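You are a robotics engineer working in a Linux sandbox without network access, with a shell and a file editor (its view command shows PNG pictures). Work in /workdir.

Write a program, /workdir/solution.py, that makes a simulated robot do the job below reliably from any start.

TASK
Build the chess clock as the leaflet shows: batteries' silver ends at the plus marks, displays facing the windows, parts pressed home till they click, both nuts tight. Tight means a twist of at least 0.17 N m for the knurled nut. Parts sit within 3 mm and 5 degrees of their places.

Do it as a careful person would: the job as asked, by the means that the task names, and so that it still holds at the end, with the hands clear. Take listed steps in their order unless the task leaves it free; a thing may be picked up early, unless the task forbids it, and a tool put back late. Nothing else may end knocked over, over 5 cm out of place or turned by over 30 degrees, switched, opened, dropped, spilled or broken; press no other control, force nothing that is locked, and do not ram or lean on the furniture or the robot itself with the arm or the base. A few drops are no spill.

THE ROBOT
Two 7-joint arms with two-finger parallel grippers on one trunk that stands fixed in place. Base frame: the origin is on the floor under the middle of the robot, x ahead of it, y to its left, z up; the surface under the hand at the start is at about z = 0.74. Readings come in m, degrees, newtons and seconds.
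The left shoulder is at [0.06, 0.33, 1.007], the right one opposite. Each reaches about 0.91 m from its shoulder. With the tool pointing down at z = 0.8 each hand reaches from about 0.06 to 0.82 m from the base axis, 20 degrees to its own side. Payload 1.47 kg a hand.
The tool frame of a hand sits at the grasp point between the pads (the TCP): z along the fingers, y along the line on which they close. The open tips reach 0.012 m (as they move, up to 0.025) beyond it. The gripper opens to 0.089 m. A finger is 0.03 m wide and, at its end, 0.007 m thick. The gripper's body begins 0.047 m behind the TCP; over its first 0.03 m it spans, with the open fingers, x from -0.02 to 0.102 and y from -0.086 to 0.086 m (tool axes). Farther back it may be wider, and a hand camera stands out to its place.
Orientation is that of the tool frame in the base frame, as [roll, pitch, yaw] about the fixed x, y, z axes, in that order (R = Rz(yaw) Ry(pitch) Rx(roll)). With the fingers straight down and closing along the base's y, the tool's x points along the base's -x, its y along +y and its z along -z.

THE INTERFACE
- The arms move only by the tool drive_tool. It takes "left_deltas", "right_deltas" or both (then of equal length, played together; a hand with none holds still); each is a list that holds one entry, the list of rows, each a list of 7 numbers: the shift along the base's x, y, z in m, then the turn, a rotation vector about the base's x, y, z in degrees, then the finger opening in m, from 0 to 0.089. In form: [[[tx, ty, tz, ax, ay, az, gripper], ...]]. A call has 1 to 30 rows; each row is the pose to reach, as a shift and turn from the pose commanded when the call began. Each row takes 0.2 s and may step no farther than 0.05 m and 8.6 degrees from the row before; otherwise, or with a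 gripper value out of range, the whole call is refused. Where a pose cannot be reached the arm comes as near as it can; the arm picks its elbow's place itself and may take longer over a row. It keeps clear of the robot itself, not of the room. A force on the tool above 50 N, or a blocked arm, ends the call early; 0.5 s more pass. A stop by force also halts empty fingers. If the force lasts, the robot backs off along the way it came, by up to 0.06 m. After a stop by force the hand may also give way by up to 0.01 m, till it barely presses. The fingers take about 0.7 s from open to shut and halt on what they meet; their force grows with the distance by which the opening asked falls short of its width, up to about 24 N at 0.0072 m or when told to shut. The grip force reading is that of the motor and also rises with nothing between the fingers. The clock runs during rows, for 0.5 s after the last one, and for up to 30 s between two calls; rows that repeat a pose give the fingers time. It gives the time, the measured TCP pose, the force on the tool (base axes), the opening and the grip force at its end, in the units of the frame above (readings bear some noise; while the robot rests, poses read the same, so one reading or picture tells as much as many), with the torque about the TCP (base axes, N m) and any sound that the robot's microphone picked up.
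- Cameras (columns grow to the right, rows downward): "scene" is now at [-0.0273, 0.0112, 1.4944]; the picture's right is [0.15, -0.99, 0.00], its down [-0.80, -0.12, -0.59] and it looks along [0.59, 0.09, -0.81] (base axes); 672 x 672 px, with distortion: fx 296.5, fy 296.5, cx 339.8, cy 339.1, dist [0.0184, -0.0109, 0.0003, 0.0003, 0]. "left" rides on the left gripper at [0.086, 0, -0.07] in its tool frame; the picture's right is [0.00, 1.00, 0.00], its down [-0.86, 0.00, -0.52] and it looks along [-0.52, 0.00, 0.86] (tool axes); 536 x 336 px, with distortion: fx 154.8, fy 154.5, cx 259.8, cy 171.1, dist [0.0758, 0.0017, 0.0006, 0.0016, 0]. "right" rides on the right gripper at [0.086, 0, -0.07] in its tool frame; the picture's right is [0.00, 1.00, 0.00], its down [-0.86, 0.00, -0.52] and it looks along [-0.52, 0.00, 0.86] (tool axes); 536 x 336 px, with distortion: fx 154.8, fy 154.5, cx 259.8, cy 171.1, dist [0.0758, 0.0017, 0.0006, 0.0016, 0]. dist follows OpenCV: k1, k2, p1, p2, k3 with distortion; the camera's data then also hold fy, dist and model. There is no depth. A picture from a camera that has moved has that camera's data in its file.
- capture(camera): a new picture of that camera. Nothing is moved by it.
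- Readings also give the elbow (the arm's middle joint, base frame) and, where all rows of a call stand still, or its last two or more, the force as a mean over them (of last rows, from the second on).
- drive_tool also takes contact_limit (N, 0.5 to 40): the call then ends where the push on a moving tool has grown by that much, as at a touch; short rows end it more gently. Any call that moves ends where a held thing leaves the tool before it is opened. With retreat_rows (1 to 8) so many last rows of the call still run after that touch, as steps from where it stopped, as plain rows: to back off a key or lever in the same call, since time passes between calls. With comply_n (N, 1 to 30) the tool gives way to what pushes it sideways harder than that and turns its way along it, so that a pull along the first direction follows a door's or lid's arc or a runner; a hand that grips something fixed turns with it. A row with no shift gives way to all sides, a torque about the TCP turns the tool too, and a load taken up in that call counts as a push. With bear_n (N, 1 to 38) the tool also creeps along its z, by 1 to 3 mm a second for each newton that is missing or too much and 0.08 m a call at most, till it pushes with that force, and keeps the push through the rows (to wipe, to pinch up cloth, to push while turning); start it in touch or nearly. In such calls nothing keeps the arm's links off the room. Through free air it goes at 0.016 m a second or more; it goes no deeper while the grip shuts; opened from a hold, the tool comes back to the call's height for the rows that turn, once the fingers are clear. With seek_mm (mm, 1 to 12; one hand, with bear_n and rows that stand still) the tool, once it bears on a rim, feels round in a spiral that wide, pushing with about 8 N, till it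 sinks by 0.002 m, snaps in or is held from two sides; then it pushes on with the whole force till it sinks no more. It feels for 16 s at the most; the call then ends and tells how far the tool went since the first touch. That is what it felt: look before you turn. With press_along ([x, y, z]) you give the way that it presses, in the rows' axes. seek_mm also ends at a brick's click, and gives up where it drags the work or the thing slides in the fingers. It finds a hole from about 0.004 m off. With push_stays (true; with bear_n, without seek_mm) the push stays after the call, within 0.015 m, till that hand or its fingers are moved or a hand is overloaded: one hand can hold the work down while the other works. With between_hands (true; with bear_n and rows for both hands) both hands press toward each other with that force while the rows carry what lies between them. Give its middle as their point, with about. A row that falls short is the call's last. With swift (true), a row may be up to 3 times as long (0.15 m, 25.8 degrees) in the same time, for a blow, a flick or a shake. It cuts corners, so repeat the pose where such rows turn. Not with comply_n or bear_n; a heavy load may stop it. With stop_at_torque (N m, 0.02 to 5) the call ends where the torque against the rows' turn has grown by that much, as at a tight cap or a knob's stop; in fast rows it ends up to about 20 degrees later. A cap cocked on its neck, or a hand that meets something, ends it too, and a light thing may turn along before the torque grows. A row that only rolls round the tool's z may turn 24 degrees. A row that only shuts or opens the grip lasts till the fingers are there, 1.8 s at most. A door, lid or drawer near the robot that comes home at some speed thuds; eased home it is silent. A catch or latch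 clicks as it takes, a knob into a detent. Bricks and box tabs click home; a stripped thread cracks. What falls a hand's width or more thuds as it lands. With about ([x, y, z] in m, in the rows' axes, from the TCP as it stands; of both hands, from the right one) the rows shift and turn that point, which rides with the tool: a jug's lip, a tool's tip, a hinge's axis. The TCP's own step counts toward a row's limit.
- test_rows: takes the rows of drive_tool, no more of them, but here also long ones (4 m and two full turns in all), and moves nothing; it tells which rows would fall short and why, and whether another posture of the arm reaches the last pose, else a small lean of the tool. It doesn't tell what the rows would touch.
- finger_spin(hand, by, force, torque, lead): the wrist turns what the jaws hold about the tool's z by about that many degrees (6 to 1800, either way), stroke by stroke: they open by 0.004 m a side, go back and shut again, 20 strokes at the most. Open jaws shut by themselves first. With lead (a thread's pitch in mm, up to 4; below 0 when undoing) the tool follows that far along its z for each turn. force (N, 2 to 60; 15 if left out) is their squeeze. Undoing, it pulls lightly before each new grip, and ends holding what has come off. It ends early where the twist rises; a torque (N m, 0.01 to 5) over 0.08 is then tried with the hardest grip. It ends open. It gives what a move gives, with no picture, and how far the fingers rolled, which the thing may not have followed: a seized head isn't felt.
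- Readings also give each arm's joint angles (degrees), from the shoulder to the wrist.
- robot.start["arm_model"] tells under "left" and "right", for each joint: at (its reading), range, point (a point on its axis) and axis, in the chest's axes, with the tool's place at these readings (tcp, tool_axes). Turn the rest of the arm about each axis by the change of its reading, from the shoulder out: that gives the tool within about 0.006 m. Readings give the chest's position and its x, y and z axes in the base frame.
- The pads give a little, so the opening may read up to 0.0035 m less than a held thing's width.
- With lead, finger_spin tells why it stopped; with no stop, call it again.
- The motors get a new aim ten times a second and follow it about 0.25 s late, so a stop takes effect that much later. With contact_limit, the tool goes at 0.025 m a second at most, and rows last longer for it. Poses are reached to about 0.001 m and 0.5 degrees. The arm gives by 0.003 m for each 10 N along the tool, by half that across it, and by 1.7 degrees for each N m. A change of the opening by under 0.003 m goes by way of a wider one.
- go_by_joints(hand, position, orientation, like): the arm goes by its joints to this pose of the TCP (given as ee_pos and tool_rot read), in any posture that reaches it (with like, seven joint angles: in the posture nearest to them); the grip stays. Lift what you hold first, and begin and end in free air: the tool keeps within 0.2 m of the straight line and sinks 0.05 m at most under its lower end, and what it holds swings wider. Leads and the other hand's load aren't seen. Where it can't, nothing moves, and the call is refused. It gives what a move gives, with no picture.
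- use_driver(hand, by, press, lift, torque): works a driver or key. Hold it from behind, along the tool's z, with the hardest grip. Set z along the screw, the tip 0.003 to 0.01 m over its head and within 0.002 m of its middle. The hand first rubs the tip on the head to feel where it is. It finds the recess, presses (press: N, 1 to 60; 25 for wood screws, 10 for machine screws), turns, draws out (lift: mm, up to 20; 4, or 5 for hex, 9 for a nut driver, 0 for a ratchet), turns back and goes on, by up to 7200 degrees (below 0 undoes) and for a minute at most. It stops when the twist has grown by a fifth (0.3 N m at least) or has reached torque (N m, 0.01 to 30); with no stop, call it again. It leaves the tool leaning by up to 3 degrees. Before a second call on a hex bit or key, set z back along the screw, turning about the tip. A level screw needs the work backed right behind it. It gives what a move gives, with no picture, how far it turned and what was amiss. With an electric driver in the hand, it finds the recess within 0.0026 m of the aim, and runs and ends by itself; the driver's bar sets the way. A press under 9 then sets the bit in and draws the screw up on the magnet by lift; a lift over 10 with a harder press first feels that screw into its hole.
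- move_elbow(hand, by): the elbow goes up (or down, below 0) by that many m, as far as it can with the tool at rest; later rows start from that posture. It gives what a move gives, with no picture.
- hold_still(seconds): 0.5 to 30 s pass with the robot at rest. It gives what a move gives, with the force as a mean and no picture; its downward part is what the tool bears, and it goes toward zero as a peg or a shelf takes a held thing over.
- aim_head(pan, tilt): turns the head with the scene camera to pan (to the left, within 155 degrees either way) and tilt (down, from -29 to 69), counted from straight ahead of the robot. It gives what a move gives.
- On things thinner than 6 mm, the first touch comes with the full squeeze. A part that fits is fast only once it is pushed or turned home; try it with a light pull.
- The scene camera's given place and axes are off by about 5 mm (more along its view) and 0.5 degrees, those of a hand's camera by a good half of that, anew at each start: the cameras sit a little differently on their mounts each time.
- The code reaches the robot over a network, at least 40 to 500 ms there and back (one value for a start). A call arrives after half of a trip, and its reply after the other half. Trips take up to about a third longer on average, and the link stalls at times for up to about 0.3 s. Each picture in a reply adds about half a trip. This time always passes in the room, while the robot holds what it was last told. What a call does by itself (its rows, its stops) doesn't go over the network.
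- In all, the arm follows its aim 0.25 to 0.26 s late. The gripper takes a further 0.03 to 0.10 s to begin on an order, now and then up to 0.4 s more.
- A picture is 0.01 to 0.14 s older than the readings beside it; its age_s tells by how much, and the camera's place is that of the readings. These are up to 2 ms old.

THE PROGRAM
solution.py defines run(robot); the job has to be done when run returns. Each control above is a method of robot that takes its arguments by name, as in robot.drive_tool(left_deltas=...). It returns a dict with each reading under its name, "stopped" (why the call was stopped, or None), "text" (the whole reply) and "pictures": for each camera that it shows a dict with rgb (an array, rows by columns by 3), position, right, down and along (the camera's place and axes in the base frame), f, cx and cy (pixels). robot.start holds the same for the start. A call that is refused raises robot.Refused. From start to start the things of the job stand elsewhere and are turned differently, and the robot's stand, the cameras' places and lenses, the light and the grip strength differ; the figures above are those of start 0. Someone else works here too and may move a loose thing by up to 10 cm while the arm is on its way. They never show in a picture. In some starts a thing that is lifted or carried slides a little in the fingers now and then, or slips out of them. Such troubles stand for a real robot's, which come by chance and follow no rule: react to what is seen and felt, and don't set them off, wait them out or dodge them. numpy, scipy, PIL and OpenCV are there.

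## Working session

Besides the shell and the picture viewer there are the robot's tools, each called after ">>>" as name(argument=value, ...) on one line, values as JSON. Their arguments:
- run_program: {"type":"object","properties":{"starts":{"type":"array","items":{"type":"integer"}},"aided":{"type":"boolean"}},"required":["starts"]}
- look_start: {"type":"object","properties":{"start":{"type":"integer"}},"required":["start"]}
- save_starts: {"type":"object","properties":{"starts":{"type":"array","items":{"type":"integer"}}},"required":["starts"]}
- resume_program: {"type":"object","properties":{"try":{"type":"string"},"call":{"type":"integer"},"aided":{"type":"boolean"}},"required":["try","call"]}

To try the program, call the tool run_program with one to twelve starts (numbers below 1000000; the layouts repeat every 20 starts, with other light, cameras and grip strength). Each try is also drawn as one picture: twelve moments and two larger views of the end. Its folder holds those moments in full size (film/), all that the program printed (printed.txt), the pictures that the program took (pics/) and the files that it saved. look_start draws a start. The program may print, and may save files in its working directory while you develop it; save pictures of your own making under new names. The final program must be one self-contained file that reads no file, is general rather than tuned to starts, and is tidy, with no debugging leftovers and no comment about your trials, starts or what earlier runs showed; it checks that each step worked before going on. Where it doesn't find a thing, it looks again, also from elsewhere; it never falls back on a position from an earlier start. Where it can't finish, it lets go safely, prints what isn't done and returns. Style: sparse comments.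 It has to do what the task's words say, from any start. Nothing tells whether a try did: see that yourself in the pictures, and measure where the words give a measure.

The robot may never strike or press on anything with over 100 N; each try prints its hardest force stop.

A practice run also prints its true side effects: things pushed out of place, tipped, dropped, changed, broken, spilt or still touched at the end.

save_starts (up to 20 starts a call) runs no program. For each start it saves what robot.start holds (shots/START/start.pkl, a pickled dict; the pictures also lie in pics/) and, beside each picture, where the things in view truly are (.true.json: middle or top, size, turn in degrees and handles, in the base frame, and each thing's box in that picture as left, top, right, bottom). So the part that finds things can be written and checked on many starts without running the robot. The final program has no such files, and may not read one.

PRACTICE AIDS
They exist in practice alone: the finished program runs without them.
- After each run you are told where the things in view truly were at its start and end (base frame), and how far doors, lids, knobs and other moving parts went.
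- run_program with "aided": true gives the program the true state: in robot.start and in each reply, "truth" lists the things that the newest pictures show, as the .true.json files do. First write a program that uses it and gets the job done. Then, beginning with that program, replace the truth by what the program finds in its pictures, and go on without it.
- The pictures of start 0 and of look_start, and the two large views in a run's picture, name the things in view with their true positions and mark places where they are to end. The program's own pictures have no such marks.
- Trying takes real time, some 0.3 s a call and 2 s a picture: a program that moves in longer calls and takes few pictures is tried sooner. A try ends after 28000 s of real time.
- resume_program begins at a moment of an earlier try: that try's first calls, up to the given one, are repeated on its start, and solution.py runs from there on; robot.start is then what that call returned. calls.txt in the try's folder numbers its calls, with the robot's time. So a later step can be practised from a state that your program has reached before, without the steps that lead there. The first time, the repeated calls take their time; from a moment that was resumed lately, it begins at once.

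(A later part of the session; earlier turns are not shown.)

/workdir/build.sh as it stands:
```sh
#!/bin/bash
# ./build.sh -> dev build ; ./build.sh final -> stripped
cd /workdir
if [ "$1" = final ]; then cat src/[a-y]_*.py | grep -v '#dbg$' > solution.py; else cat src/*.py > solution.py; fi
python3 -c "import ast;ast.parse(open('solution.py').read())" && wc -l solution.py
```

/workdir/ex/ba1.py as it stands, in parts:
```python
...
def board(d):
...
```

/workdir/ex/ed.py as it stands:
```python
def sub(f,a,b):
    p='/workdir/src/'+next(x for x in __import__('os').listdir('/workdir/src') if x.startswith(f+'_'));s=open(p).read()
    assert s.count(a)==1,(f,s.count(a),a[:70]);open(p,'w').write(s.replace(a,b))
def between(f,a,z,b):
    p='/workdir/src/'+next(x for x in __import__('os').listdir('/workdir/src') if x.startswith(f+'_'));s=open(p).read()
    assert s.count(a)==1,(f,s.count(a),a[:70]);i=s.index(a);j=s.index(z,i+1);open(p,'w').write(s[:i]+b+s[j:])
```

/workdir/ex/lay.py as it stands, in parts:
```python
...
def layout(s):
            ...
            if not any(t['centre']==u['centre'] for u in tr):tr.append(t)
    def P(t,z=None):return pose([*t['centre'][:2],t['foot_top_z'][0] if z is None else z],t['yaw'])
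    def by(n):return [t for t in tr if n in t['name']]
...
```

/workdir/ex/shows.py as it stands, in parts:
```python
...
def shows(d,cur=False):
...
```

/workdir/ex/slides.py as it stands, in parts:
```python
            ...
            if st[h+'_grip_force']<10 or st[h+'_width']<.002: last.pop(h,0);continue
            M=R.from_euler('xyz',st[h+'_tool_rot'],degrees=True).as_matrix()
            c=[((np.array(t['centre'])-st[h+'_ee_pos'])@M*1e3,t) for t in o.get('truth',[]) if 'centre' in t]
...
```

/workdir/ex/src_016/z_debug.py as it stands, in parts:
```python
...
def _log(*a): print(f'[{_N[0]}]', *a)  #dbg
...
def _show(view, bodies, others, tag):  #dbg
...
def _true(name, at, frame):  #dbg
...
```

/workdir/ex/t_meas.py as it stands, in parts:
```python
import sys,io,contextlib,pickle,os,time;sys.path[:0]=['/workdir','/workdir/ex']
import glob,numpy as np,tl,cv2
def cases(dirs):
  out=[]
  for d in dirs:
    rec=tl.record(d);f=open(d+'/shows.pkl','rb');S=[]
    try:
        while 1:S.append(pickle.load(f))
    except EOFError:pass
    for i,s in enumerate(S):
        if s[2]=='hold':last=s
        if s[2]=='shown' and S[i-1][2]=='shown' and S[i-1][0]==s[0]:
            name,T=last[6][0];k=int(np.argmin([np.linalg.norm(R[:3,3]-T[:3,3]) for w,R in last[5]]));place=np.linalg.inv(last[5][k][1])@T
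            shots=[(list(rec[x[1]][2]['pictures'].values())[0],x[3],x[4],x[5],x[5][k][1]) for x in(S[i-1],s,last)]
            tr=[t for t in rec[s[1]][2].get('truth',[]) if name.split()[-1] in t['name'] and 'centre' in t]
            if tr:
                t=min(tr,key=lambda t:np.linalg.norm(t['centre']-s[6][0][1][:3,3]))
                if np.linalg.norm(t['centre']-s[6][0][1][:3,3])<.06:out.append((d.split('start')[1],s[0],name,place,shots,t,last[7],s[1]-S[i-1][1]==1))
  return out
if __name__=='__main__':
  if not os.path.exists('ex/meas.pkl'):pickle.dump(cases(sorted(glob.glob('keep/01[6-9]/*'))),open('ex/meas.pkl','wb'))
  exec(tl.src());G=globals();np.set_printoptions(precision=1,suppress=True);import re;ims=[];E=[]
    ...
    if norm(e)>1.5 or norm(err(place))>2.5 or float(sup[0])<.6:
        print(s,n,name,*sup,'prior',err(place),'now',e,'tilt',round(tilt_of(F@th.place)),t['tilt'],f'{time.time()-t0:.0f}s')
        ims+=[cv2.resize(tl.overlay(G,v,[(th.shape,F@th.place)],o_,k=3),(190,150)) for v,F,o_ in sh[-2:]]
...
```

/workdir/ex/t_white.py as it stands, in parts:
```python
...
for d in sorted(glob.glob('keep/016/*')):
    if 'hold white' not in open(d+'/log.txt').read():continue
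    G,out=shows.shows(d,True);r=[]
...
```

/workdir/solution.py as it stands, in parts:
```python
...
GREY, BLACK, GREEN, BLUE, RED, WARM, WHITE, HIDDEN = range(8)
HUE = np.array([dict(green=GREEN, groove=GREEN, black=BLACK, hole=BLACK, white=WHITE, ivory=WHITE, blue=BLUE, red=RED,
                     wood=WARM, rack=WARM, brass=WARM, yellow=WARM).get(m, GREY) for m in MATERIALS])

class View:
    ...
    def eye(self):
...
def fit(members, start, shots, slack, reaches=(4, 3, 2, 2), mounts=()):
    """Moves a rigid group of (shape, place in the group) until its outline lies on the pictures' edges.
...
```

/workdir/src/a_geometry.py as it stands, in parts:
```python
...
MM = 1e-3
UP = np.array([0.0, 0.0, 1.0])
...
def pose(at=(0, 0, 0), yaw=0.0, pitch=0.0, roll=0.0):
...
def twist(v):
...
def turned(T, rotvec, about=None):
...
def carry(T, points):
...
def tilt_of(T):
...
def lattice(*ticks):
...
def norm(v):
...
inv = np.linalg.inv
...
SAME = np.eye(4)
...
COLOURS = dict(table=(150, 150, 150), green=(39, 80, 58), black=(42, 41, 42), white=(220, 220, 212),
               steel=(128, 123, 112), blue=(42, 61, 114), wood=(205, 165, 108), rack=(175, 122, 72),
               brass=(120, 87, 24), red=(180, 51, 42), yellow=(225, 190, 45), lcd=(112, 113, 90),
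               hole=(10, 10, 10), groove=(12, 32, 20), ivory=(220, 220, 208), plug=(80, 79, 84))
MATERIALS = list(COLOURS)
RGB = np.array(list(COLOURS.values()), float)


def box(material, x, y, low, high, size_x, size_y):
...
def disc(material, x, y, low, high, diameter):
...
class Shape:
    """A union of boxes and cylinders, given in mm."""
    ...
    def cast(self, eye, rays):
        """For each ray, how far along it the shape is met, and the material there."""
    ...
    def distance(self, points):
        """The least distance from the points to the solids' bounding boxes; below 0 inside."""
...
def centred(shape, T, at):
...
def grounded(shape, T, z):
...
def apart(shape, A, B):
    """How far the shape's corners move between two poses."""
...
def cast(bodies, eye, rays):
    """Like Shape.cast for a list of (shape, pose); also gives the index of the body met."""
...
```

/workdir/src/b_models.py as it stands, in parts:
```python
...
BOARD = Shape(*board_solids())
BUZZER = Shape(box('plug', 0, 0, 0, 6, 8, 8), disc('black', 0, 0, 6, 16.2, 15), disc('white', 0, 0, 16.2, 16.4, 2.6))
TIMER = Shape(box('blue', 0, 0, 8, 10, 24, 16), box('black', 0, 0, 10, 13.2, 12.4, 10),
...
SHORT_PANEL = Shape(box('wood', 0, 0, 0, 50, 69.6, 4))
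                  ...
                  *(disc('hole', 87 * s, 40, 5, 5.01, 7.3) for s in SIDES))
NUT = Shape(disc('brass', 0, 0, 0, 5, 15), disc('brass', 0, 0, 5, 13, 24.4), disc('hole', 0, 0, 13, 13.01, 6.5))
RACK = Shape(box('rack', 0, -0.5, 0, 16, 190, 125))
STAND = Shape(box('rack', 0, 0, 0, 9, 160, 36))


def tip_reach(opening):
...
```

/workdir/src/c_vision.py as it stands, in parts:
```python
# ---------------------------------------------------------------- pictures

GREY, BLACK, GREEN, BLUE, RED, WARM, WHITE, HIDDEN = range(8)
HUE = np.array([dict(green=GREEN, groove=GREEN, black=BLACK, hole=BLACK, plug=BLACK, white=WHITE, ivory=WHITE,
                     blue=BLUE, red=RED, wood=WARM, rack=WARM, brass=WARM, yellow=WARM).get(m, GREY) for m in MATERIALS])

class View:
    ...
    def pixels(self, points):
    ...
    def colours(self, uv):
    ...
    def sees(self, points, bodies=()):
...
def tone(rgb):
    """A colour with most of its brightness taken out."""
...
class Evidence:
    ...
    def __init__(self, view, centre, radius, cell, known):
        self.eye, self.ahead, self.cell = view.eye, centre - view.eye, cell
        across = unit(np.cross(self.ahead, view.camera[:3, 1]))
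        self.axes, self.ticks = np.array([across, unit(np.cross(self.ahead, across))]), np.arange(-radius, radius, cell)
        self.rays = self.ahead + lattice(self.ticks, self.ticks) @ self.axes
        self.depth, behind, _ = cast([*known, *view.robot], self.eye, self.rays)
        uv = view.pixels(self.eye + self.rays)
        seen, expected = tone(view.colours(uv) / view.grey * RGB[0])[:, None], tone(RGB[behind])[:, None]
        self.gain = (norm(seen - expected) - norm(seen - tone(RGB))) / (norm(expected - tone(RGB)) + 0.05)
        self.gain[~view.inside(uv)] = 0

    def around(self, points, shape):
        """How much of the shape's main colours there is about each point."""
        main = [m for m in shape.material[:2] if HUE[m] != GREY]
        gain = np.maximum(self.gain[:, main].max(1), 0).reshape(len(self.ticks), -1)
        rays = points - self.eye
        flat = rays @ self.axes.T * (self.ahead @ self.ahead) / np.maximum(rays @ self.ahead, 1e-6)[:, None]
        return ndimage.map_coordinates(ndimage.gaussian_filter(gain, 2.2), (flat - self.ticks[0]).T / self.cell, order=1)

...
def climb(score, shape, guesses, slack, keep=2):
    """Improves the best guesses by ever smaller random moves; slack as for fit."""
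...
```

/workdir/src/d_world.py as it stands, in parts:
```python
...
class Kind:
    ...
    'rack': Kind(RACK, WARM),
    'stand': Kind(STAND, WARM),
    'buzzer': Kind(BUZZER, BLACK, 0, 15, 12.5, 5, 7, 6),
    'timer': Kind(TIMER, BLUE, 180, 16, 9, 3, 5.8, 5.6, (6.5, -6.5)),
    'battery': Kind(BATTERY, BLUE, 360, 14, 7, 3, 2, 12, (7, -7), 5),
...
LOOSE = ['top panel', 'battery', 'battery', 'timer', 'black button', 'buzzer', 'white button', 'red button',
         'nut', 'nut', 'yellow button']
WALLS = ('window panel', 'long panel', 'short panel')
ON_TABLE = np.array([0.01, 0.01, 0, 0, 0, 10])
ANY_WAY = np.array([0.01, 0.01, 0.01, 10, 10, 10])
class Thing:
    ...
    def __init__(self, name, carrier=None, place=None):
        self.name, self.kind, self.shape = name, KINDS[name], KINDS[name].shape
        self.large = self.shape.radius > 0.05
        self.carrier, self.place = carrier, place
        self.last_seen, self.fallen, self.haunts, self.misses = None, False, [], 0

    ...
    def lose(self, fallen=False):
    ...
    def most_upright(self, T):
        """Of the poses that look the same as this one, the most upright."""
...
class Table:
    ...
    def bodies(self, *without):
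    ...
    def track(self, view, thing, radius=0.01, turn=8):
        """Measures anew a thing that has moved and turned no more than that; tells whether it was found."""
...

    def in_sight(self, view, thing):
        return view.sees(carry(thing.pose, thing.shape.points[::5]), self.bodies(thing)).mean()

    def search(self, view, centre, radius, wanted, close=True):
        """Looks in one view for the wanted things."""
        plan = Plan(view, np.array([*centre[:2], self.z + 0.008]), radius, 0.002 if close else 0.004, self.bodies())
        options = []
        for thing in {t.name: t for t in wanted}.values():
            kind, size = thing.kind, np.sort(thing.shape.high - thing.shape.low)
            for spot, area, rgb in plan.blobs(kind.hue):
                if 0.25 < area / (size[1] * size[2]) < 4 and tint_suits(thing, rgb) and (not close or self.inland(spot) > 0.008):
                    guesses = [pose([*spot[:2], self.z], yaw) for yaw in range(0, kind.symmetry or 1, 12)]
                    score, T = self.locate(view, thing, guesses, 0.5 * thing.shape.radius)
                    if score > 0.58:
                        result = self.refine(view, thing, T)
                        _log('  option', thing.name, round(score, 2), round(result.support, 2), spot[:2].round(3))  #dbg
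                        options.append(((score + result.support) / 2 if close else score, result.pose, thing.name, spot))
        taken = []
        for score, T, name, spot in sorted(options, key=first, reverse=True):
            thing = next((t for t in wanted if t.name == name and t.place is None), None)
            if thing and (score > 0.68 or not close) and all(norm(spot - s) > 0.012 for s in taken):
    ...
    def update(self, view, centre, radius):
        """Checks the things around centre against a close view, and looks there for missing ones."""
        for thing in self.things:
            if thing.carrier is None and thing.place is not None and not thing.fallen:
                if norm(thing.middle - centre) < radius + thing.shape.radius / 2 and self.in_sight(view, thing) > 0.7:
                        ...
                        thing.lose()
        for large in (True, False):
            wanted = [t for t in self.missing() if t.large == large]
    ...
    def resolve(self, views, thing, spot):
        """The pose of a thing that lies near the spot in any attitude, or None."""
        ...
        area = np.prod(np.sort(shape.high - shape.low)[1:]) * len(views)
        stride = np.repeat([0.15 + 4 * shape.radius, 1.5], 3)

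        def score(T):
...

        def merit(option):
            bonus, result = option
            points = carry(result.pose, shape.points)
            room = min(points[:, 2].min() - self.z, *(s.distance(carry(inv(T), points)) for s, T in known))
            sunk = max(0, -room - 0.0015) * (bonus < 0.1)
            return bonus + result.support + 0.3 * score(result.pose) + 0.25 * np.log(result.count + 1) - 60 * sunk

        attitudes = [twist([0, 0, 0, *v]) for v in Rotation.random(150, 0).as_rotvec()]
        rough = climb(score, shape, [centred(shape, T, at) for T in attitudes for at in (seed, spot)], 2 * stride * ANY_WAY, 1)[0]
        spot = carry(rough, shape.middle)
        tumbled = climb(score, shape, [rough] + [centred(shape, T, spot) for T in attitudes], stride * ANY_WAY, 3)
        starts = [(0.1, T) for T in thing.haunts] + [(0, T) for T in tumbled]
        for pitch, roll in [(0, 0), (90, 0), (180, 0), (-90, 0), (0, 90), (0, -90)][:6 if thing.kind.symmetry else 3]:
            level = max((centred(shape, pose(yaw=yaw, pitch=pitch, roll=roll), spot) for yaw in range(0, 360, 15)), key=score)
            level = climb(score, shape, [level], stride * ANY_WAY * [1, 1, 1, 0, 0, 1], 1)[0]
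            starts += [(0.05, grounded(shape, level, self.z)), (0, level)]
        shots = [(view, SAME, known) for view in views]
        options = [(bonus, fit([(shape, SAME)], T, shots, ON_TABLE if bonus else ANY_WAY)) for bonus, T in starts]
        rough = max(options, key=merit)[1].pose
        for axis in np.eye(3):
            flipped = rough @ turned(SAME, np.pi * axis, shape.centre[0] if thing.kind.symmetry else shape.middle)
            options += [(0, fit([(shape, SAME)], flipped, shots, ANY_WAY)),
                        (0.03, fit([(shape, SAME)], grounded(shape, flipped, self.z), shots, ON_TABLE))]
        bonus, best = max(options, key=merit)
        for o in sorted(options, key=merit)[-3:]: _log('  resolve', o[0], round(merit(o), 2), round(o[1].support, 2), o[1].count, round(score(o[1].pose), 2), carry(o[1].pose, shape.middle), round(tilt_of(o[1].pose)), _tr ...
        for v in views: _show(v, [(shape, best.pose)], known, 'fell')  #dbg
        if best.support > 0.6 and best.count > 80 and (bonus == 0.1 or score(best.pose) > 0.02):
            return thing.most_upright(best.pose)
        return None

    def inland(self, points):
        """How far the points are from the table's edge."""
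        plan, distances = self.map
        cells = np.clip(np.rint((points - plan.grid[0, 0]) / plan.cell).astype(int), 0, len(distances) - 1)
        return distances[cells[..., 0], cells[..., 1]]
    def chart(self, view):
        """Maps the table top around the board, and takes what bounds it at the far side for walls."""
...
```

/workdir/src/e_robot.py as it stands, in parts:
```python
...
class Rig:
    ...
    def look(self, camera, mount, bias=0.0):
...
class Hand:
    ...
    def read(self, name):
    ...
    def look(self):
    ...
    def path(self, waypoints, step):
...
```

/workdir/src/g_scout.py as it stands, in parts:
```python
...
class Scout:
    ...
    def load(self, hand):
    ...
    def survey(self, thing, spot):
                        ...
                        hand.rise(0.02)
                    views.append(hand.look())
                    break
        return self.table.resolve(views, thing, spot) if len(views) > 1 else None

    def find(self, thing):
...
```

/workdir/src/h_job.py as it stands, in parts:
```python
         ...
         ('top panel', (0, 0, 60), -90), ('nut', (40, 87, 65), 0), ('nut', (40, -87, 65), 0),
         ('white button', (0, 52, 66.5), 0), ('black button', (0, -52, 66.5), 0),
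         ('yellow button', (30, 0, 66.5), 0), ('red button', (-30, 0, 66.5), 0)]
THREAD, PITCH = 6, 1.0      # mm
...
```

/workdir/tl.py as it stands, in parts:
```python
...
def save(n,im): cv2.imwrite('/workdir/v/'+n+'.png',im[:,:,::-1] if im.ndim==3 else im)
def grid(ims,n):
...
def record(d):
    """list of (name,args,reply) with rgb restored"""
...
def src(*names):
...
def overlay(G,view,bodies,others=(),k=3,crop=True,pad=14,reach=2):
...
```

```bash
cd /workdir && cat > ex/t_fell.py <<'EOF'
"""resolve on recorded surveys: t_fell.py regex half"""
import sys,io,contextlib,pickle,os,time,re;sys.path[:0]=['/workdir','/workdir/ex']
import glob,numpy as np,tl,cv2
def cases(dirs):
  out=[]
  for d in dirs:
    if 'resolve' not in open(d+'/log.txt').read():continue
    rec=tl.record(d);f=open(d+'/shows.pkl','rb');S=[]
    try:
        while 1:S.append(pickle.load(f))
    except EOFError:pass
    o=dict(rec[0][2]);scenes=[]
    for n,a,o1 in rec[1:]:
        o.update(o1)
        if 'scene' in o['pictures']:scenes.append((o['pictures']['scene'],[(o[h+'_width'],o[h+'_ee_pos'],o[h+'_tool_rot']) for h in('left','right')]))
    for n in sorted({s[0] for s in S if s[2]=='fell'}):
        g=[s for s in S if s[0]==n and s[2]=='fell'];name,T=g[0][6][0]
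        nm={'white button':'large','black button':'large','red button':'small','yellow button':'small'}.get(name,name)
        tr=[t for s in g for t in rec[s[1]][2].get('truth',[]) if nm in t['name'] and 'centre' in t]
        t=min(tr,key=lambda t:np.linalg.norm(t['centre']-T[:3,3])) if tr else None
        out.append((d[5:8]+'_'+d.split('start')[1],n,name,T,[(list(rec[x[1]][2]['pictures'].values())[0],x[3],x[4],x[5]) for x in g],t,g[0][7],scenes[1]))
  return out
def setup(G,c):
    s,n,name,T,shots,t,others,(sp,sr)=c;views=[]
    for p,given,mount,rob in shots:
        v=G['View'](p,mount,[(G['gripper'](w),R) for w,R in rob]);v.given=given;views.append(v)
    tb=G['Table']();ob=[(G['KINDS'][k].shape,P) for k,P in others];tb.bodies=lambda *a:ob;tb.board.place=others[0][1];tb.z=others[0][1][2,3]
    tb.chart(G['View'](sp,np.zeros(6),[(G['gripper'](w),G['pose'](p,*r[::-1])) for w,p,r in sr]))
    th=G['Thing'](name);th.haunts=[tb.board.pose@G['pose'](np.array(at)*1e-3,yaw) for k,at,yaw in G['STEPS'] if k==name]
    k=int(np.argmin([np.linalg.norm(R[:3,3]-views[0].eye) for w,R in shots[0][3]]))
    spot=np.mean([G['carry'](x[3][k][1],[.025,0,0]) for x in shots],0);spot[2]=.76
    return tb,th,views,spot,ob
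if __name__=='__main__':
  if not os.path.exists('ex/fell.pkl'):pickle.dump(cases(sorted(glob.glob('keep/01[6-9]/*')+glob.glob('keep/02*/*'))),open('ex/fell.pkl','wb'))
  exec(tl.src());G=globals();np.set_printoptions(precision=0,suppress=True);ims=[];ok=0
  for j,c in enumerate([c for c in pickle.load(open('ex/fell.pkl','rb')) if re.search(sys.argv[1],f'{c[0]}/{c[1]}:{c[2]}')]):
    s,n,name,T0,shots,t=c[:6]
    if j%2!=int(sys.argv[2])%2 and int(sys.argv[2])<2:continue
    tb,th,views,spot,ob=setup(G,c);o=io.StringIO();t0=time.time();got=[];_show=lambda v,b,*a:got.append(b[0][1])
    with contextlib.redirect_stdout(o):T=tb.resolve(views,th,spot)
    far=t is None or norm((t['centre']-spot)[:2])>.06+th.shape.radius;P=th.most_upright(got[-1])
    e=norm(t['centre']-carry(P,th.shape.middle))/MM if t else 999
    dt=0 if name=='battery' or not t else abs(tilt_of(P)-t['tilt']) if name not in WALLS else abs(tilt_of(P)-min(t['tilt'],180-t['tilt']))
    good=(T is None and far) or (T is not None and e<2.5 and dt<10);ok+=good
    if not good or len(sys.argv)>3:
        print(s,n,name,'ok'*int(good),'none' if T is None else 'FOUND','far'*int(far),f'e{e:.1f} tilt',round(tilt_of(P)),t and t['tilt'],t and t['centre'][2],*o.getvalue().splitlines()[-1].split()[2:7],f'{time.time()-t0:.0f}s')
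        ims+=[cv2.putText(cv2.resize(tl.overlay(G,v,[(th.shape,P)],ob,k=3,pad=25),(170,130)),f'{s[4:]}/{n}',(2,12),0,.4,(255,255,0)) for v in (views*2)[:3]]
  print(ok,'ok')
  tl.save('m'+sys.argv[2],tl.grid(ims or [np.zeros((2,170,3),np.uint8)],9))
EOF
cat > ex/join <<'EOF'
#!/usr/bin/env python3
import cv2,numpy as np
cv2.imwrite('/workdir/v/a.png',np.vstack([cv2.imread('/workdir/v/m0.png'),cv2.imread('/workdir/v/m1.png')]))
EOF
chmod +x ex/join; python3 ex/t_fell.py xxx 0; time ex/two ex/t_fell.py . ; ex/join
```

```text
0 ok
Still running in the background as job /tmp/bash_jobs.1000/74b2192fea67 (pid 6474).
```

View /workdir/v/a.png

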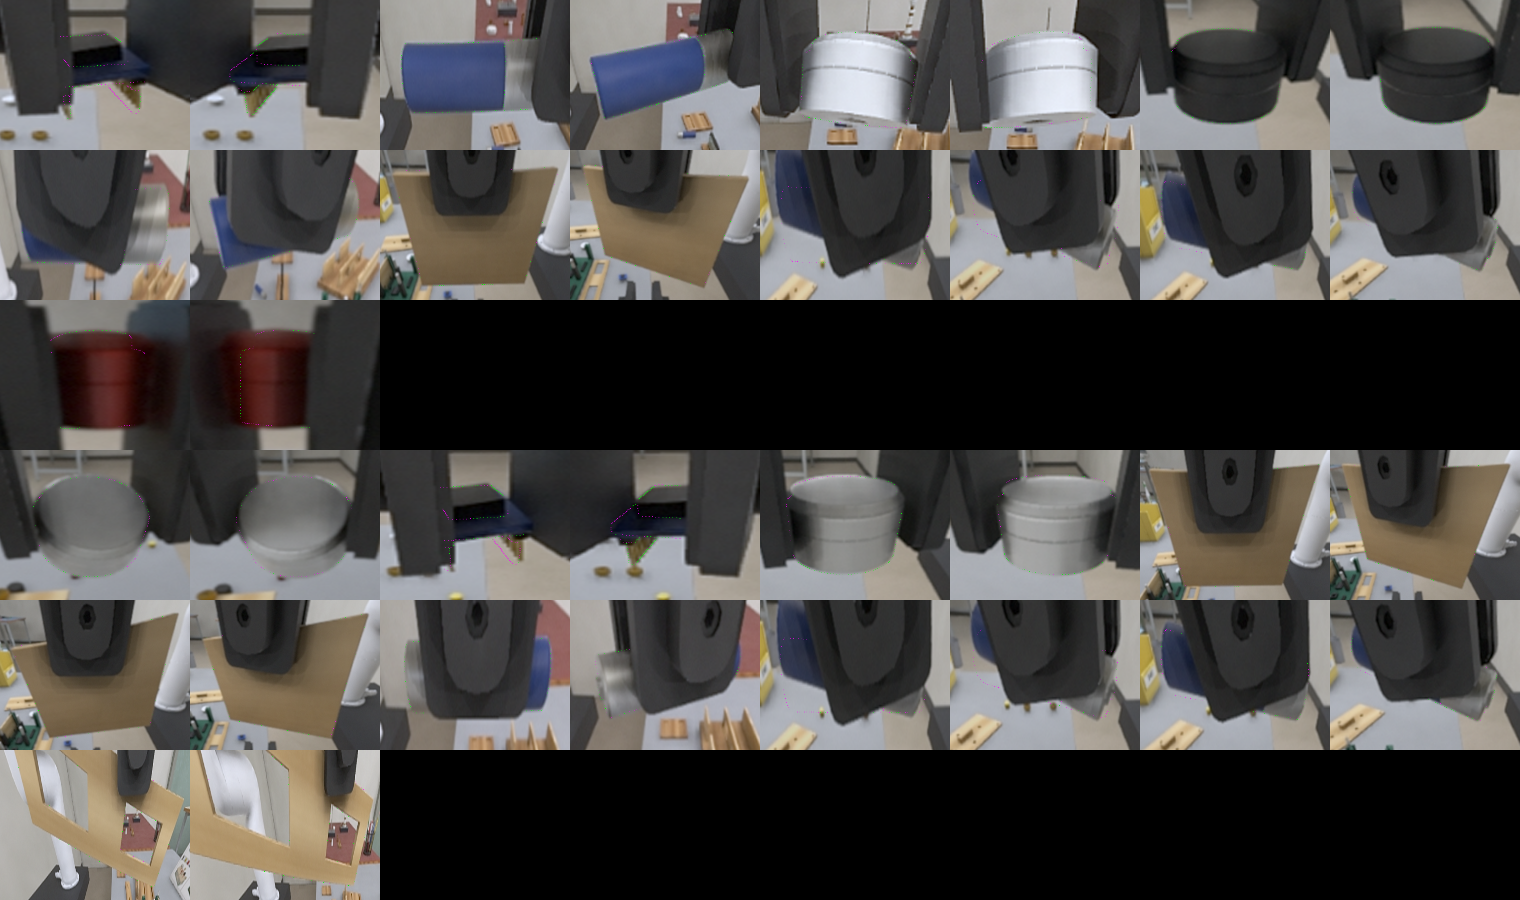

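```bash
cat /tmp/bash_jobs.1000/74b2192fea67/stdout; cd /workdir
```

```text
0 ok
016_1 105 buzzer  none  e3.6 tilt 84 90 0.748 0 2.24 0.53 436 0.62 9s
016_1 620 display  none  e17.8 tilt 5 90 0.743 0 2.01 0.61 490 -0.03 8s
016_1 731 display  none  e29.6 tilt 86 90 0.743 0.03 2.17 0.28 1316 0.23 7s
016_1 762 display  none  e22.3 tilt 90 90 0.743 0.03 2.0 0.48 663 0.06 7s
016_12 353 battery  none  e0.3 tilt 1 90 0.747 0 2.34 0.89 330 0.0 6s
016_16 146 nut  FOUND  e10.4 tilt 0 0 0.756 0.05 2.05 0.71 137 0.19 10s
016_16 196 nut  FOUND  e5.5 tilt 43 0 0.756 0 2.13 0.86 147 0.06 7s
016_16 234 nut  FOUND  e4.2 tilt 39 0 0.756 0 2.11 0.88 135 0.08 7s
016_16 284 nut  FOUND  e9.1 tilt 40 0 0.756 0.03 2.11 0.9 143 0.07 7s
016_16 364 nut  FOUND  e10.7 tilt 18 0 0.756 0 2.05 0.92 104 0.16 8s
016_16 404 nut  FOUND  e3.8 tilt 142 0 0.756 0 2.06 0.98 87 0.16 8s
016_16 705 yellow button  none  e1.0 tilt 102 90 0.813 0 2.35 0.59 498 0.67 8s
016_16 732 yellow button  FOUND  e1.2 tilt 79 90 0.813 0 2.35 0.69 347 0.66 8s
016_5 384 short panel  FOUND  e106.5 tilt 88 0 0.769 0 2.38 0.67 481 0.56 5s
016_5 738 short panel  none  e249.6 tilt 0 0 0.772 0.1 1.91 1.0 25 0.0 5s
016_5 766 short panel  none  e43.6 tilt 65 0 0.772 0 2.22 0.48 520 0.58 5s
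016_5 792 short panel  none  e40.0 tilt 89 0 0.772 0 2.07 0.34 498 0.59 6s
016_5 926 short panel  none  e41.5 tilt 74 0 0.772 0 2.02 0.31 467 0.57 6s
016_5 957 short panel  none  e40.8 tilt 82 0 0.772 0 2.06 0.33 497 0.59 6s
016_5 1024 short panel  none  e250.1 tilt 0 0 0.772 0.1 1.89 1.0 23 0.0 5s
49 ok
016_1 124 buzzer  FOUND  e5.7 tilt 89 90 0.748 0.03 2.45 0.74 431 0.55 8s
016_1 636 display  none  e26.6 tilt 90 90 0.743 0.05 1.95 0.24 782 -0.0 7s
016_1 717 display  none  e27.3 tilt 90 90 0.743 0.05 1.91 0.27 648 -0.1 8s
016_1 744 display  none  e22.6 tilt 90 90 0.743 0.03 2.2 0.32 1289 0.2 8s
016_1 774 display  none  e19.3 tilt 90 90 0.743 0.05 2.42 0.57 1365 0.0 8s
016_11 503 yellow button  FOUND far e229.2 tilt 180 0 0.748 0.05 2.78 0.96 610 0.55 7s
016_12 314 battery  none  e1.9 tilt 7 69 0.765 0 2.18 0.49 571 0.33 8s
016_16 125 nut  none  e15.7 tilt 117 0 0.756 0 1.86 0.76 71 0.09 7s
016_16 171 nut  FOUND  e6.7 tilt 18 0 0.756 0 2.1 0.93 126 0.16 7s
016_16 211 nut  FOUND  e5.0 tilt 45 0 0.756 0 2.08 0.83 133 0.08 8s
016_16 257 nut  FOUND  e4.1 tilt 38 0 0.756 0 2.05 0.89 132 0.08 9s
016_16 309 nut  FOUND  e5.3 tilt 42 0 0.756 0 2.16 0.88 147 0.1 7s
016_16 346 nut  FOUND  e10.1 tilt 0 0 0.756 0.05 2.07 0.77 134 0.08 7s
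016_16 389 nut  none  e80.5 tilt 0 0 0.756 0.1 1.96 0.28 655 -0.12 7s
016_16 429 nut  FOUND  e10.2 tilt 0 0 0.756 0.05 2.03 0.71 129 0.16 7s
016_16 718 yellow button  FOUND  e2.9 tilt 83 90 0.813 0 2.28 0.65 312 0.65 8s
016_5 755 short panel  none  e37.4 tilt 84 0 0.772 0 2.05 0.33 495 0.58 5s
016_5 811 short panel  none  e36.8 tilt 74 0 0.772 0 2.0 0.31 452 0.52 5s
016_5 848 short panel  none  e36.7 tilt 73 0 0.772 0.03 2.03 0.29 478 0.54 5s
016_5 872 short panel  FOUND far e246.4 tilt 0 0 0.772 0.1 1.99 0.66 136 -0.0 5s
016_5 914 short panel  none  e37.6 tilt 85 0 0.772 0 2.07 0.35 494 0.58 5s
016_5 968 short panel  none  e100.4 tilt 90 0 0.781 0 2.11 0.26 432 1.12 5s
46 ok
```

View /workdir/v/a.png

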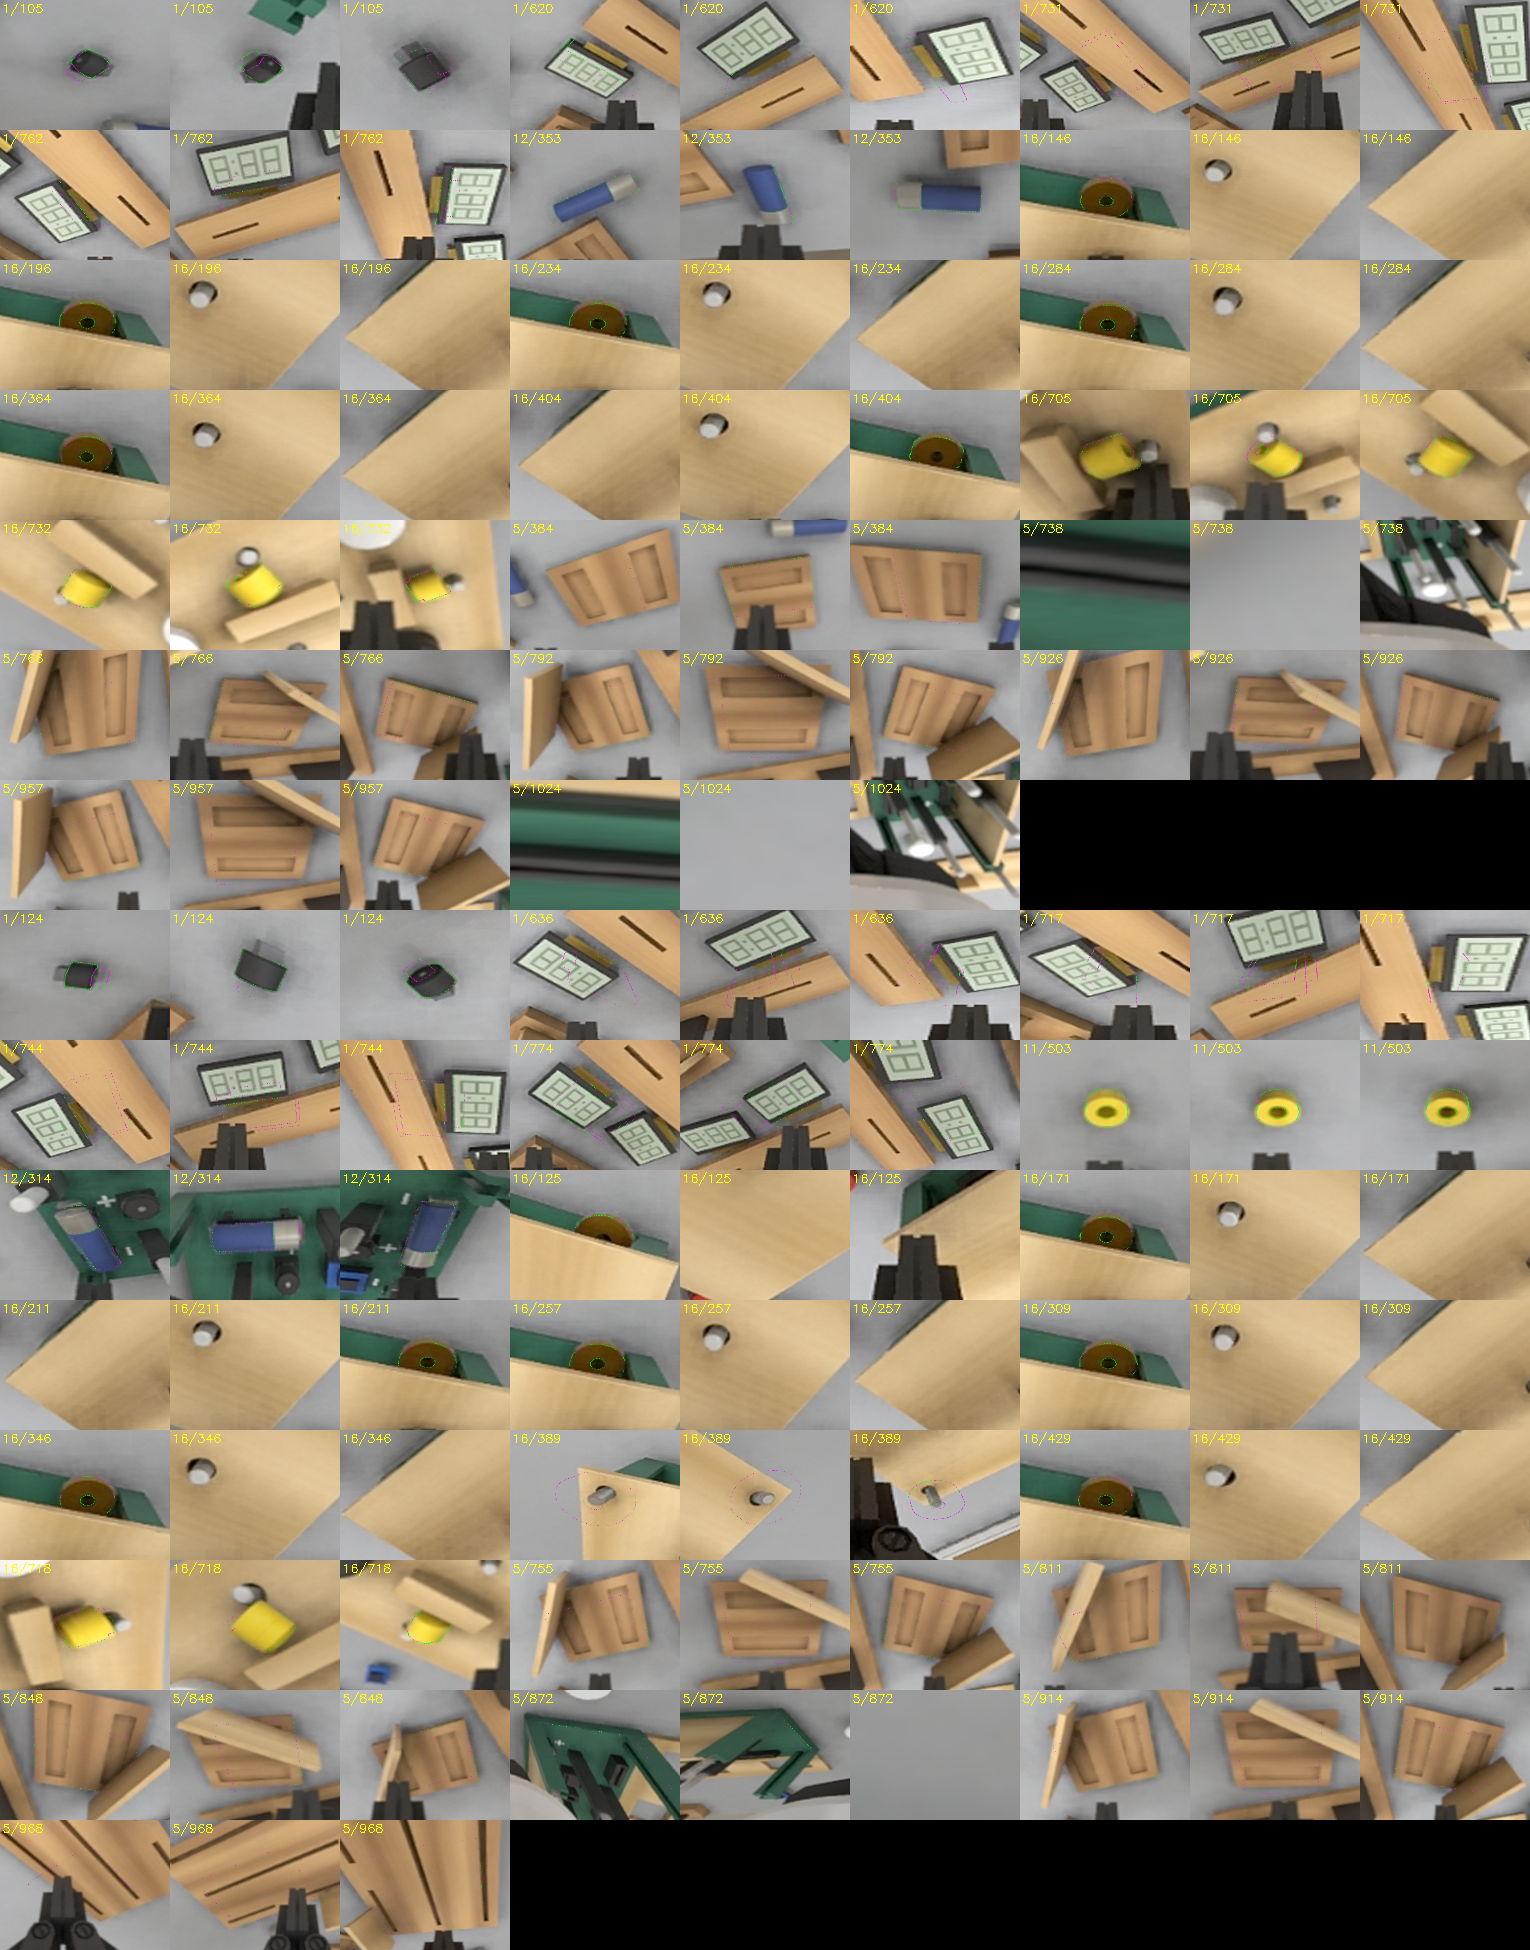

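```bash
cd /workdir && cat > /tmp/t.py <<'EOF'
import sys,pickle,io,contextlib;sys.path[:0]=['/workdir','/workdir/ex']
import tl,t_fell
exec(tl.src());G=globals();np.set_printoptions(precision=3,suppress=True)
C={f'{c[0]}/{c[1]}':c for c in pickle.load(open('ex/fell.pkl','rb'))}
c=C['016_5/384'];tb,th,views,spot,ob=t_fell.setup(G,c);m=carry(c[3],SHORT_PANEL.middle)
def tr(L,W,H,T,r=(4,3,2,2)):
    f=fit([(Shape(box('rack',0,0,0,H,L,W)),SAME)],T,[(v,SAME,ob) for v in views],ON_TABLE,r);return f.support,f.pose
T=max((tr(85,68,6,pose([*m[:2],tb.z],y),(8,6,4,3,2)) for y in range(0,180,12)),key=first)[1]
R=sorted([(round(tr(L,W,H,T,(6,4,3,2))[0],2),L,W,H) for L in range(76,102,4) for W in range(62,76,2) for H in (4,6,8)])[-5:];print(R)
_,L,W,H=R[-1];T=tr(L,W,H,T,(6,4,3,2))[1]
print(sorted([(round(tr(l,w,h,T)[0],2),l,w,h) for l in range(L-3,L+4) for w in range(W-2,W+3) for h in (H-1,H,H+1)])[-6:])
for v in views:print((v.colours(v.pixels(carry(T,lattice(np.linspace(-.035,.035,9),np.linspace(-.028,.028,9),[H*MM])))).mean(0)/v.grey*150).round())
c=C['016_1/620'];tb,th,views,spot,ob=t_fell.setup(G,c)
for v in views:print('lcd',(v.colours(v.pixels(np.array(c[5]['centre'])+lattice(np.linspace(-.008,.008,9),np.linspace(-.008,.008,9),[.004]))).mean(0)/v.grey*150).round())
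EOF
OMP_NUM_THREADS=1 python3 /tmp/t.py
```

```text
[(np.float64(0.55), 88, 70, 6), (np.float64(0.6), 96, 70, 8), (np.float64(0.6), 100, 70, 6), (np.float64(0.6), 100, 70, 8), (np.float64(0.61), 96, 70, 6)]
[(np.float64(0.6), 98, 70, 6), (np.float64(0.6), 99, 70, 5), (np.float64(0.6), 99, 70, 7), (np.float64(0.61), 94, 70, 6), (np.float64(0.61), 97, 70, 6), (np.float64(0.61), 99, 70, 6)]
[150. 111.  75.]
[130.  97.  67.]
[136. 100.  68.]
lcd [162. 171. 149.]
lcd [145. 155. 134.]
lcd [186. 199. 176.]
```

```bash
cd /workdir && cat > /tmp/t.py <<'EOF'
import sys,pickle,io,contextlib;sys.path[:0]=['/workdir','/workdir/ex']
import tl,t_fell
exec(tl.src());G=globals();np.set_printoptions(precision=3,suppress=True)
C={f'{c[0]}/{c[1]}':c for c in pickle.load(open('ex/fell.pkl','rb'))}
c=C['016_5/384'];tb,th,views,spot,ob=t_fell.setup(G,c);m=carry(c[3],SHORT_PANEL.middle)
def tr(L,W,H,T,r=(4,3,2,2)):
    f=fit([(Shape(box('rack',0,0,0,H,L,W)),SAME)],T,[(v,SAME,ob) for v in views],ON_TABLE,r);return f.support,f.pose
T=max((tr(96,70,6,pose([*m[:2],tb.z],y),(8,6,4,3,2)) for y in range(0,180,12)),key=first)[1]
t=np.arange(-80,80,.5)*MM;ims=[]
for v in views:
    im=np.clip(v.colours(v.pixels(carry(T,lattice(t,t,[.006])))),0,255).astype(np.uint8).reshape(320,320,3).transpose(1,0,2).copy()
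    im[::20,::20]=0;im[160,:]//=2;im[:,160]//=2;ims.append(im[60:260])
tl.save('a',np.hstack(ims))
EOF
OMP_NUM_THREADS=1 python3 /tmp/t.py
```

```text
(no output)
```

View /workdir/v/a.png

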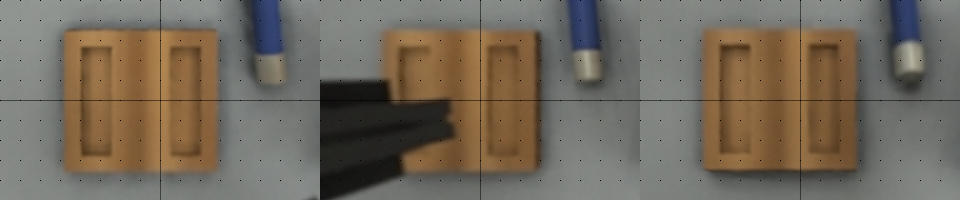

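```bash
cd /workdir && python3 - <<'EOF'
import json,glob
print({tuple(t['foot_top_z']) for f in glob.glob('/workdir/shots/*/pics/*.true.json') for t in json.load(open(f))['things'] if t['name']=='battery'})
import sys;sys.path[:0]=['/workdir/ex']
from ed import *
sub('b',"STAND = Shape(box('rack', 0, 0, 0, 9, 160, 36))\n","STAND = Shape(box('rack', 0, 0, 0, 9, 160, 36))\nTRAY = Shape(box('rack', 0, 0, 0, 6, 76, 70))\n")
sub('b',"Shape(box('plug', 0, 0, 0, 6, 8, 8), disc('black', 0, 0, 6, 16.2, 15),","Shape(disc('black', 0, 0, 6, 16.2, 15), box('plug', 0, 0, 0, 6, 8, 8),")
sub('b',"Shape(disc('brass', 0, 0, 0, 5, 15), disc('brass', 0, 0, 5, 13, 24.4),","Shape(disc('brass', 0, 0, 5, 13, 24.4), disc('brass', 0, 0, 0, 5, 15),")
sub('a',"plug=(80, 79, 84))","plug=(95, 94, 98))")
sub('a',"RGB = np.array(list(COLOURS.values()), float)\n","RGB = np.array(list(COLOURS.values()), float)\nFACE_UP = np.array(list({**COLOURS, 'lcd': (165, 176, 153)}.values()), float)\n")
sub('c',"hole=BLACK, plug=BLACK, white=WHITE, ivory=WHITE,\n                     blue=BLUE, red=RED,","hole=BLACK, white=WHITE, ivory=WHITE, blue=BLUE,\n                     red=RED,")
sub('c',"        self.gain = (norm(seen - expected) - norm(seen - tone(RGB))) / (norm(expected - tone(RGB)) + 0.05)","        self.gain = (norm(seen - expected) - norm(seen - tone(FACE_UP))) / (norm(expected - tone(FACE_UP)) + 0.05)")
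sub('c',"if HUE[m] != GREY]\n        gain","if MATERIALS[m] not in ('steel', 'plug')]\n        gain")
sub('d',"    'stand': Kind(STAND, WARM),\n","    'stand': Kind(STAND, WARM),\n    'tray': Kind(TRAY, WARM, 180),\n")
sub('d',"'nut', 'nut', 'yellow button']","'nut', 'nut', 'yellow button', 'tray']")
sub('d',"self.large = self.shape.radius > 0.05\n","self.large = self.shape.radius > 0.06\n")
between('d','''        for thing in self.things:
            if thing.carrier is None and thing.place is not None and not thing.fallen:''','        for large in','''        obscured = any(thing.fallen and thing.place is None for thing in self.things)
        for thing in self.around(view, centre, radius, 0.7):
            if not self.track(view, thing) and thing is not self.board and not obscured:
                thing.lose()
''')
between('d','    def in_sight','    def search','''    def around(self, view, centre, radius, share):
        """The things that stand near centre with that share of them in sight."""
        standing = [t for t in self.things if t.carrier is None and t.place is not None and not t.fallen]
        return [t for t in standing if norm(t.middle - centre) < radius + t.shape.radius / 2
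                and view.sees(carry(t.pose, t.shape.points[::5]), self.bodies(t)).mean() > share]

''')
sub('g','''                    views.append(hand.look())
''','''                    views.append(hand.look())
                    for neighbour in self.table.around(views[-1], spot, 0.1, 0.6):
                        self.table.track(views[-1], neighbour)
''')
between('d',"        def merit(option):","    def inland",'''        def merit(option):
            bonus, result = option
            points = carry(result.pose, shape.points)
            room = min(points[:, 2].min() - self.z, *(s.distance(carry(inv(T), points)) for s, T in known))
            sunk = max(0, -room - 0.0015) * all(apart(shape, T, result.pose) > 0.005 for T in thing.haunts)
            return bonus + result.support + 0.3 * score(result.pose) + 0.25 * np.log(result.count + 1) - 60 * sunk

        def variants(T):
            """Fits from this start: freely, and, which is likelier, at rest on what lies beneath."""
            above = carry(T, shape.middle) + 0.01 * UP
            floors = {self.z, max(self.z, above[2] - cast(known, above, -UP[None])[0][0])}
            starts = [(0, T, ANY_WAY)] + [(0.1, grounded(shape, T, z), ON_TABLE) for z in floors if np.abs(T[2, :3]).max() > 0.9999]
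            return [(bonus, fit([(shape, SAME)], start, shots, slack)) for bonus, start, slack in starts]

        attitudes = [twist([0, 0, 0, *v]) for v in Rotation.random(150, 0).as_rotvec()]
        rough = climb(score, shape, [centred(shape, T, at) for T in attitudes for at in (seed, spot)], 2 * stride * ANY_WAY, 1)[0]
        middle = carry(rough, shape.middle)
        starts = climb(score, shape, [rough] + [centred(shape, T, middle) for T in attitudes], stride * ANY_WAY, 3)
        for pitch, roll in [(0, 0), (90, 0), (180, 0), (-90, 0), (0, 90), (0, -90)][:6 if thing.kind.symmetry else 3]:
            level = max((centred(shape, pose(yaw=yaw, pitch=pitch, roll=roll), middle) for yaw in range(0, 360, 15)), key=score)
            starts += climb(score, shape, [level], stride * ANY_WAY * [1, 1, 1, 0, 0, 1], 1)
        options = [option for T in starts for option in variants(T)]
        options += [(0.12, fit([(shape, SAME)], T, shots, ON_TABLE)) for T in thing.haunts
                    if norm((T[:3, 3] - spot)[:2]) < ticks[-1]]
        rough = max(options, key=merit)[1].pose
        options += [option for axis in np.eye(3) for option in variants(rough @ turned(SAME, np.pi * axis, shape.centre[0]))]
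        best = max(options, key=merit)[1]
        for o in sorted(options, key=merit)[-3:]: _log('  resolve', o[0], round(merit(o), 2), round(o[1].support, 2), o[1].count, round(score(o[1].pose), 2), carry(o[1].pose, shape.middle), round(tilt_of(o[1].pose)), _true(thing.name, carry(o[1].pose, shape.middle), SAME))  #dbg
        for v in views: _show(v, [(shape, best.pose)], known, 'fell')  #dbg
        if best.count > 80 and best.support + min(2 * score(best.pose), 0.3) > 0.85:
            return thing.most_upright(best.pose)
        return None

''')
sub('d',"        stride = np.repeat([0.15 + 4 * shape.radius, 1.5], 3)\n","        stride, shots = np.repeat([0.15 + 4 * shape.radius, 1.5], 3), [(view, SAME, known) for view in views]\n")
EOF
./build.sh; time ex/two ex/t_fell.py '016_(1|4|8|9|12)/|016_16/(146|196|7)|016_11/5' | cut -c5-; ex/join
```

```text
{(0.74, 0.754)}
1828 solution.py
1 105 buzzer  none  e1.1 tilt 180 90 0.748 0.1 2.26 0.47 436 0.56 7s
1 731 display  none  e24.2 tilt 90 90 0.743 0.1 2.15 0.24 1260 0.08 7s
16 196 nut  FOUND  e5.5 tilt 43 0 0.756 0 2.13 0.86 147 0.06 6s
16 718 yellow button  FOUND  e2.7 tilt 90 90 0.813 0.1 2.36 0.62 336 0.63 9s
4 120 buzzer  FOUND  e5.4 tilt 90 90 0.747 0.1 2.62 0.8 448 0.66 7s
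k
1 717 display  FOUND  e69.3 tilt 90 90 0.743 0.1 2.93 0.93 1433 0.29 8s
1 744 display  none  e31.1 tilt 74 90 0.743 0 2.23 0.39 1312 0.15 7s
11 503 yellow button  FOUND far e229.2 tilt 180 0 0.748 0.1 2.83 0.96 610 0.55 7s
12 314 battery  none  e1.9 tilt 7 69 0.765 0 2.18 0.49 571 0.33 7s
16 146 nut  FOUND  e10.5 tilt 0 0 0.756 0.1 2.1 0.72 137 0.19 8s
16 732 yellow button  FOUND  e2.7 tilt 90 90 0.813 0.1 2.43 0.65 386 0.62 9s
k
real	5m4.147s
user	9m15.228s
sys	0m2.491s
```

```bash
cd /workdir && cat > /tmp/t.py <<'EOF'
import sys,pickle,io,contextlib;sys.path[:0]=['/workdir','/workdir/ex']
import tl,t_fell
exec(tl.src());G=globals();np.set_printoptions(precision=3,suppress=True)
C={f'{c[0]}/{c[1]}':c for c in pickle.load(open('ex/fell.pkl','rb'))};ims=[]
print([k for k,c in C.items() if c[2]=='buzzer'])
for k in ('016_1/105','016_4/120','016_16/718'):
    c=C[k];tb,th,views,spot,ob=t_fell.setup(G,c);t=c[5];shots=[(v,SAME,ob) for v in views]
    R=[fit([(th.shape,SAME)],centred(th.shape,pose(yaw=y,pitch=90)@pose(yaw=r),np.array(t['centre'])),shots,np.array([.001,.001,.001,10,10,10])) for y in range(0,360,30) for r in (0,30,60)]
    b=max(R,key=lambda r:r.support);print(k,t['yaw'],round(b.support,2),b.count,carry(b.pose,th.shape.middle)-t['centre'],tilt_of(b.pose))
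    ims+=[cv2.resize(tl.overlay(G,v,[(th.shape,b.pose)],ob,k=8,pad=6),(300,260)) for v in views]
tl.save('a',tl.grid(ims,3))
EOF
OMP_NUM_THREADS=1 python3 /tmp/t.py
```

```text
['016_1/105', '016_1/124', '016_4/91', '016_4/120', '016_4/149', '016_4/198', '016_4/210', '016_4/247', '016_4/288', '016_4/325', '016_4/338', '016_9/92']
016_1/105 -98.0 0.97 432 [-0.    -0.    -0.001] 87.2676534056862
016_4/120 -75.0 0.78 422 [0. 0. 0.] 88.59703521568734
016_16/718 -70.0 0.6 304 [0.    0.    0.001] 87.24528461079343
```

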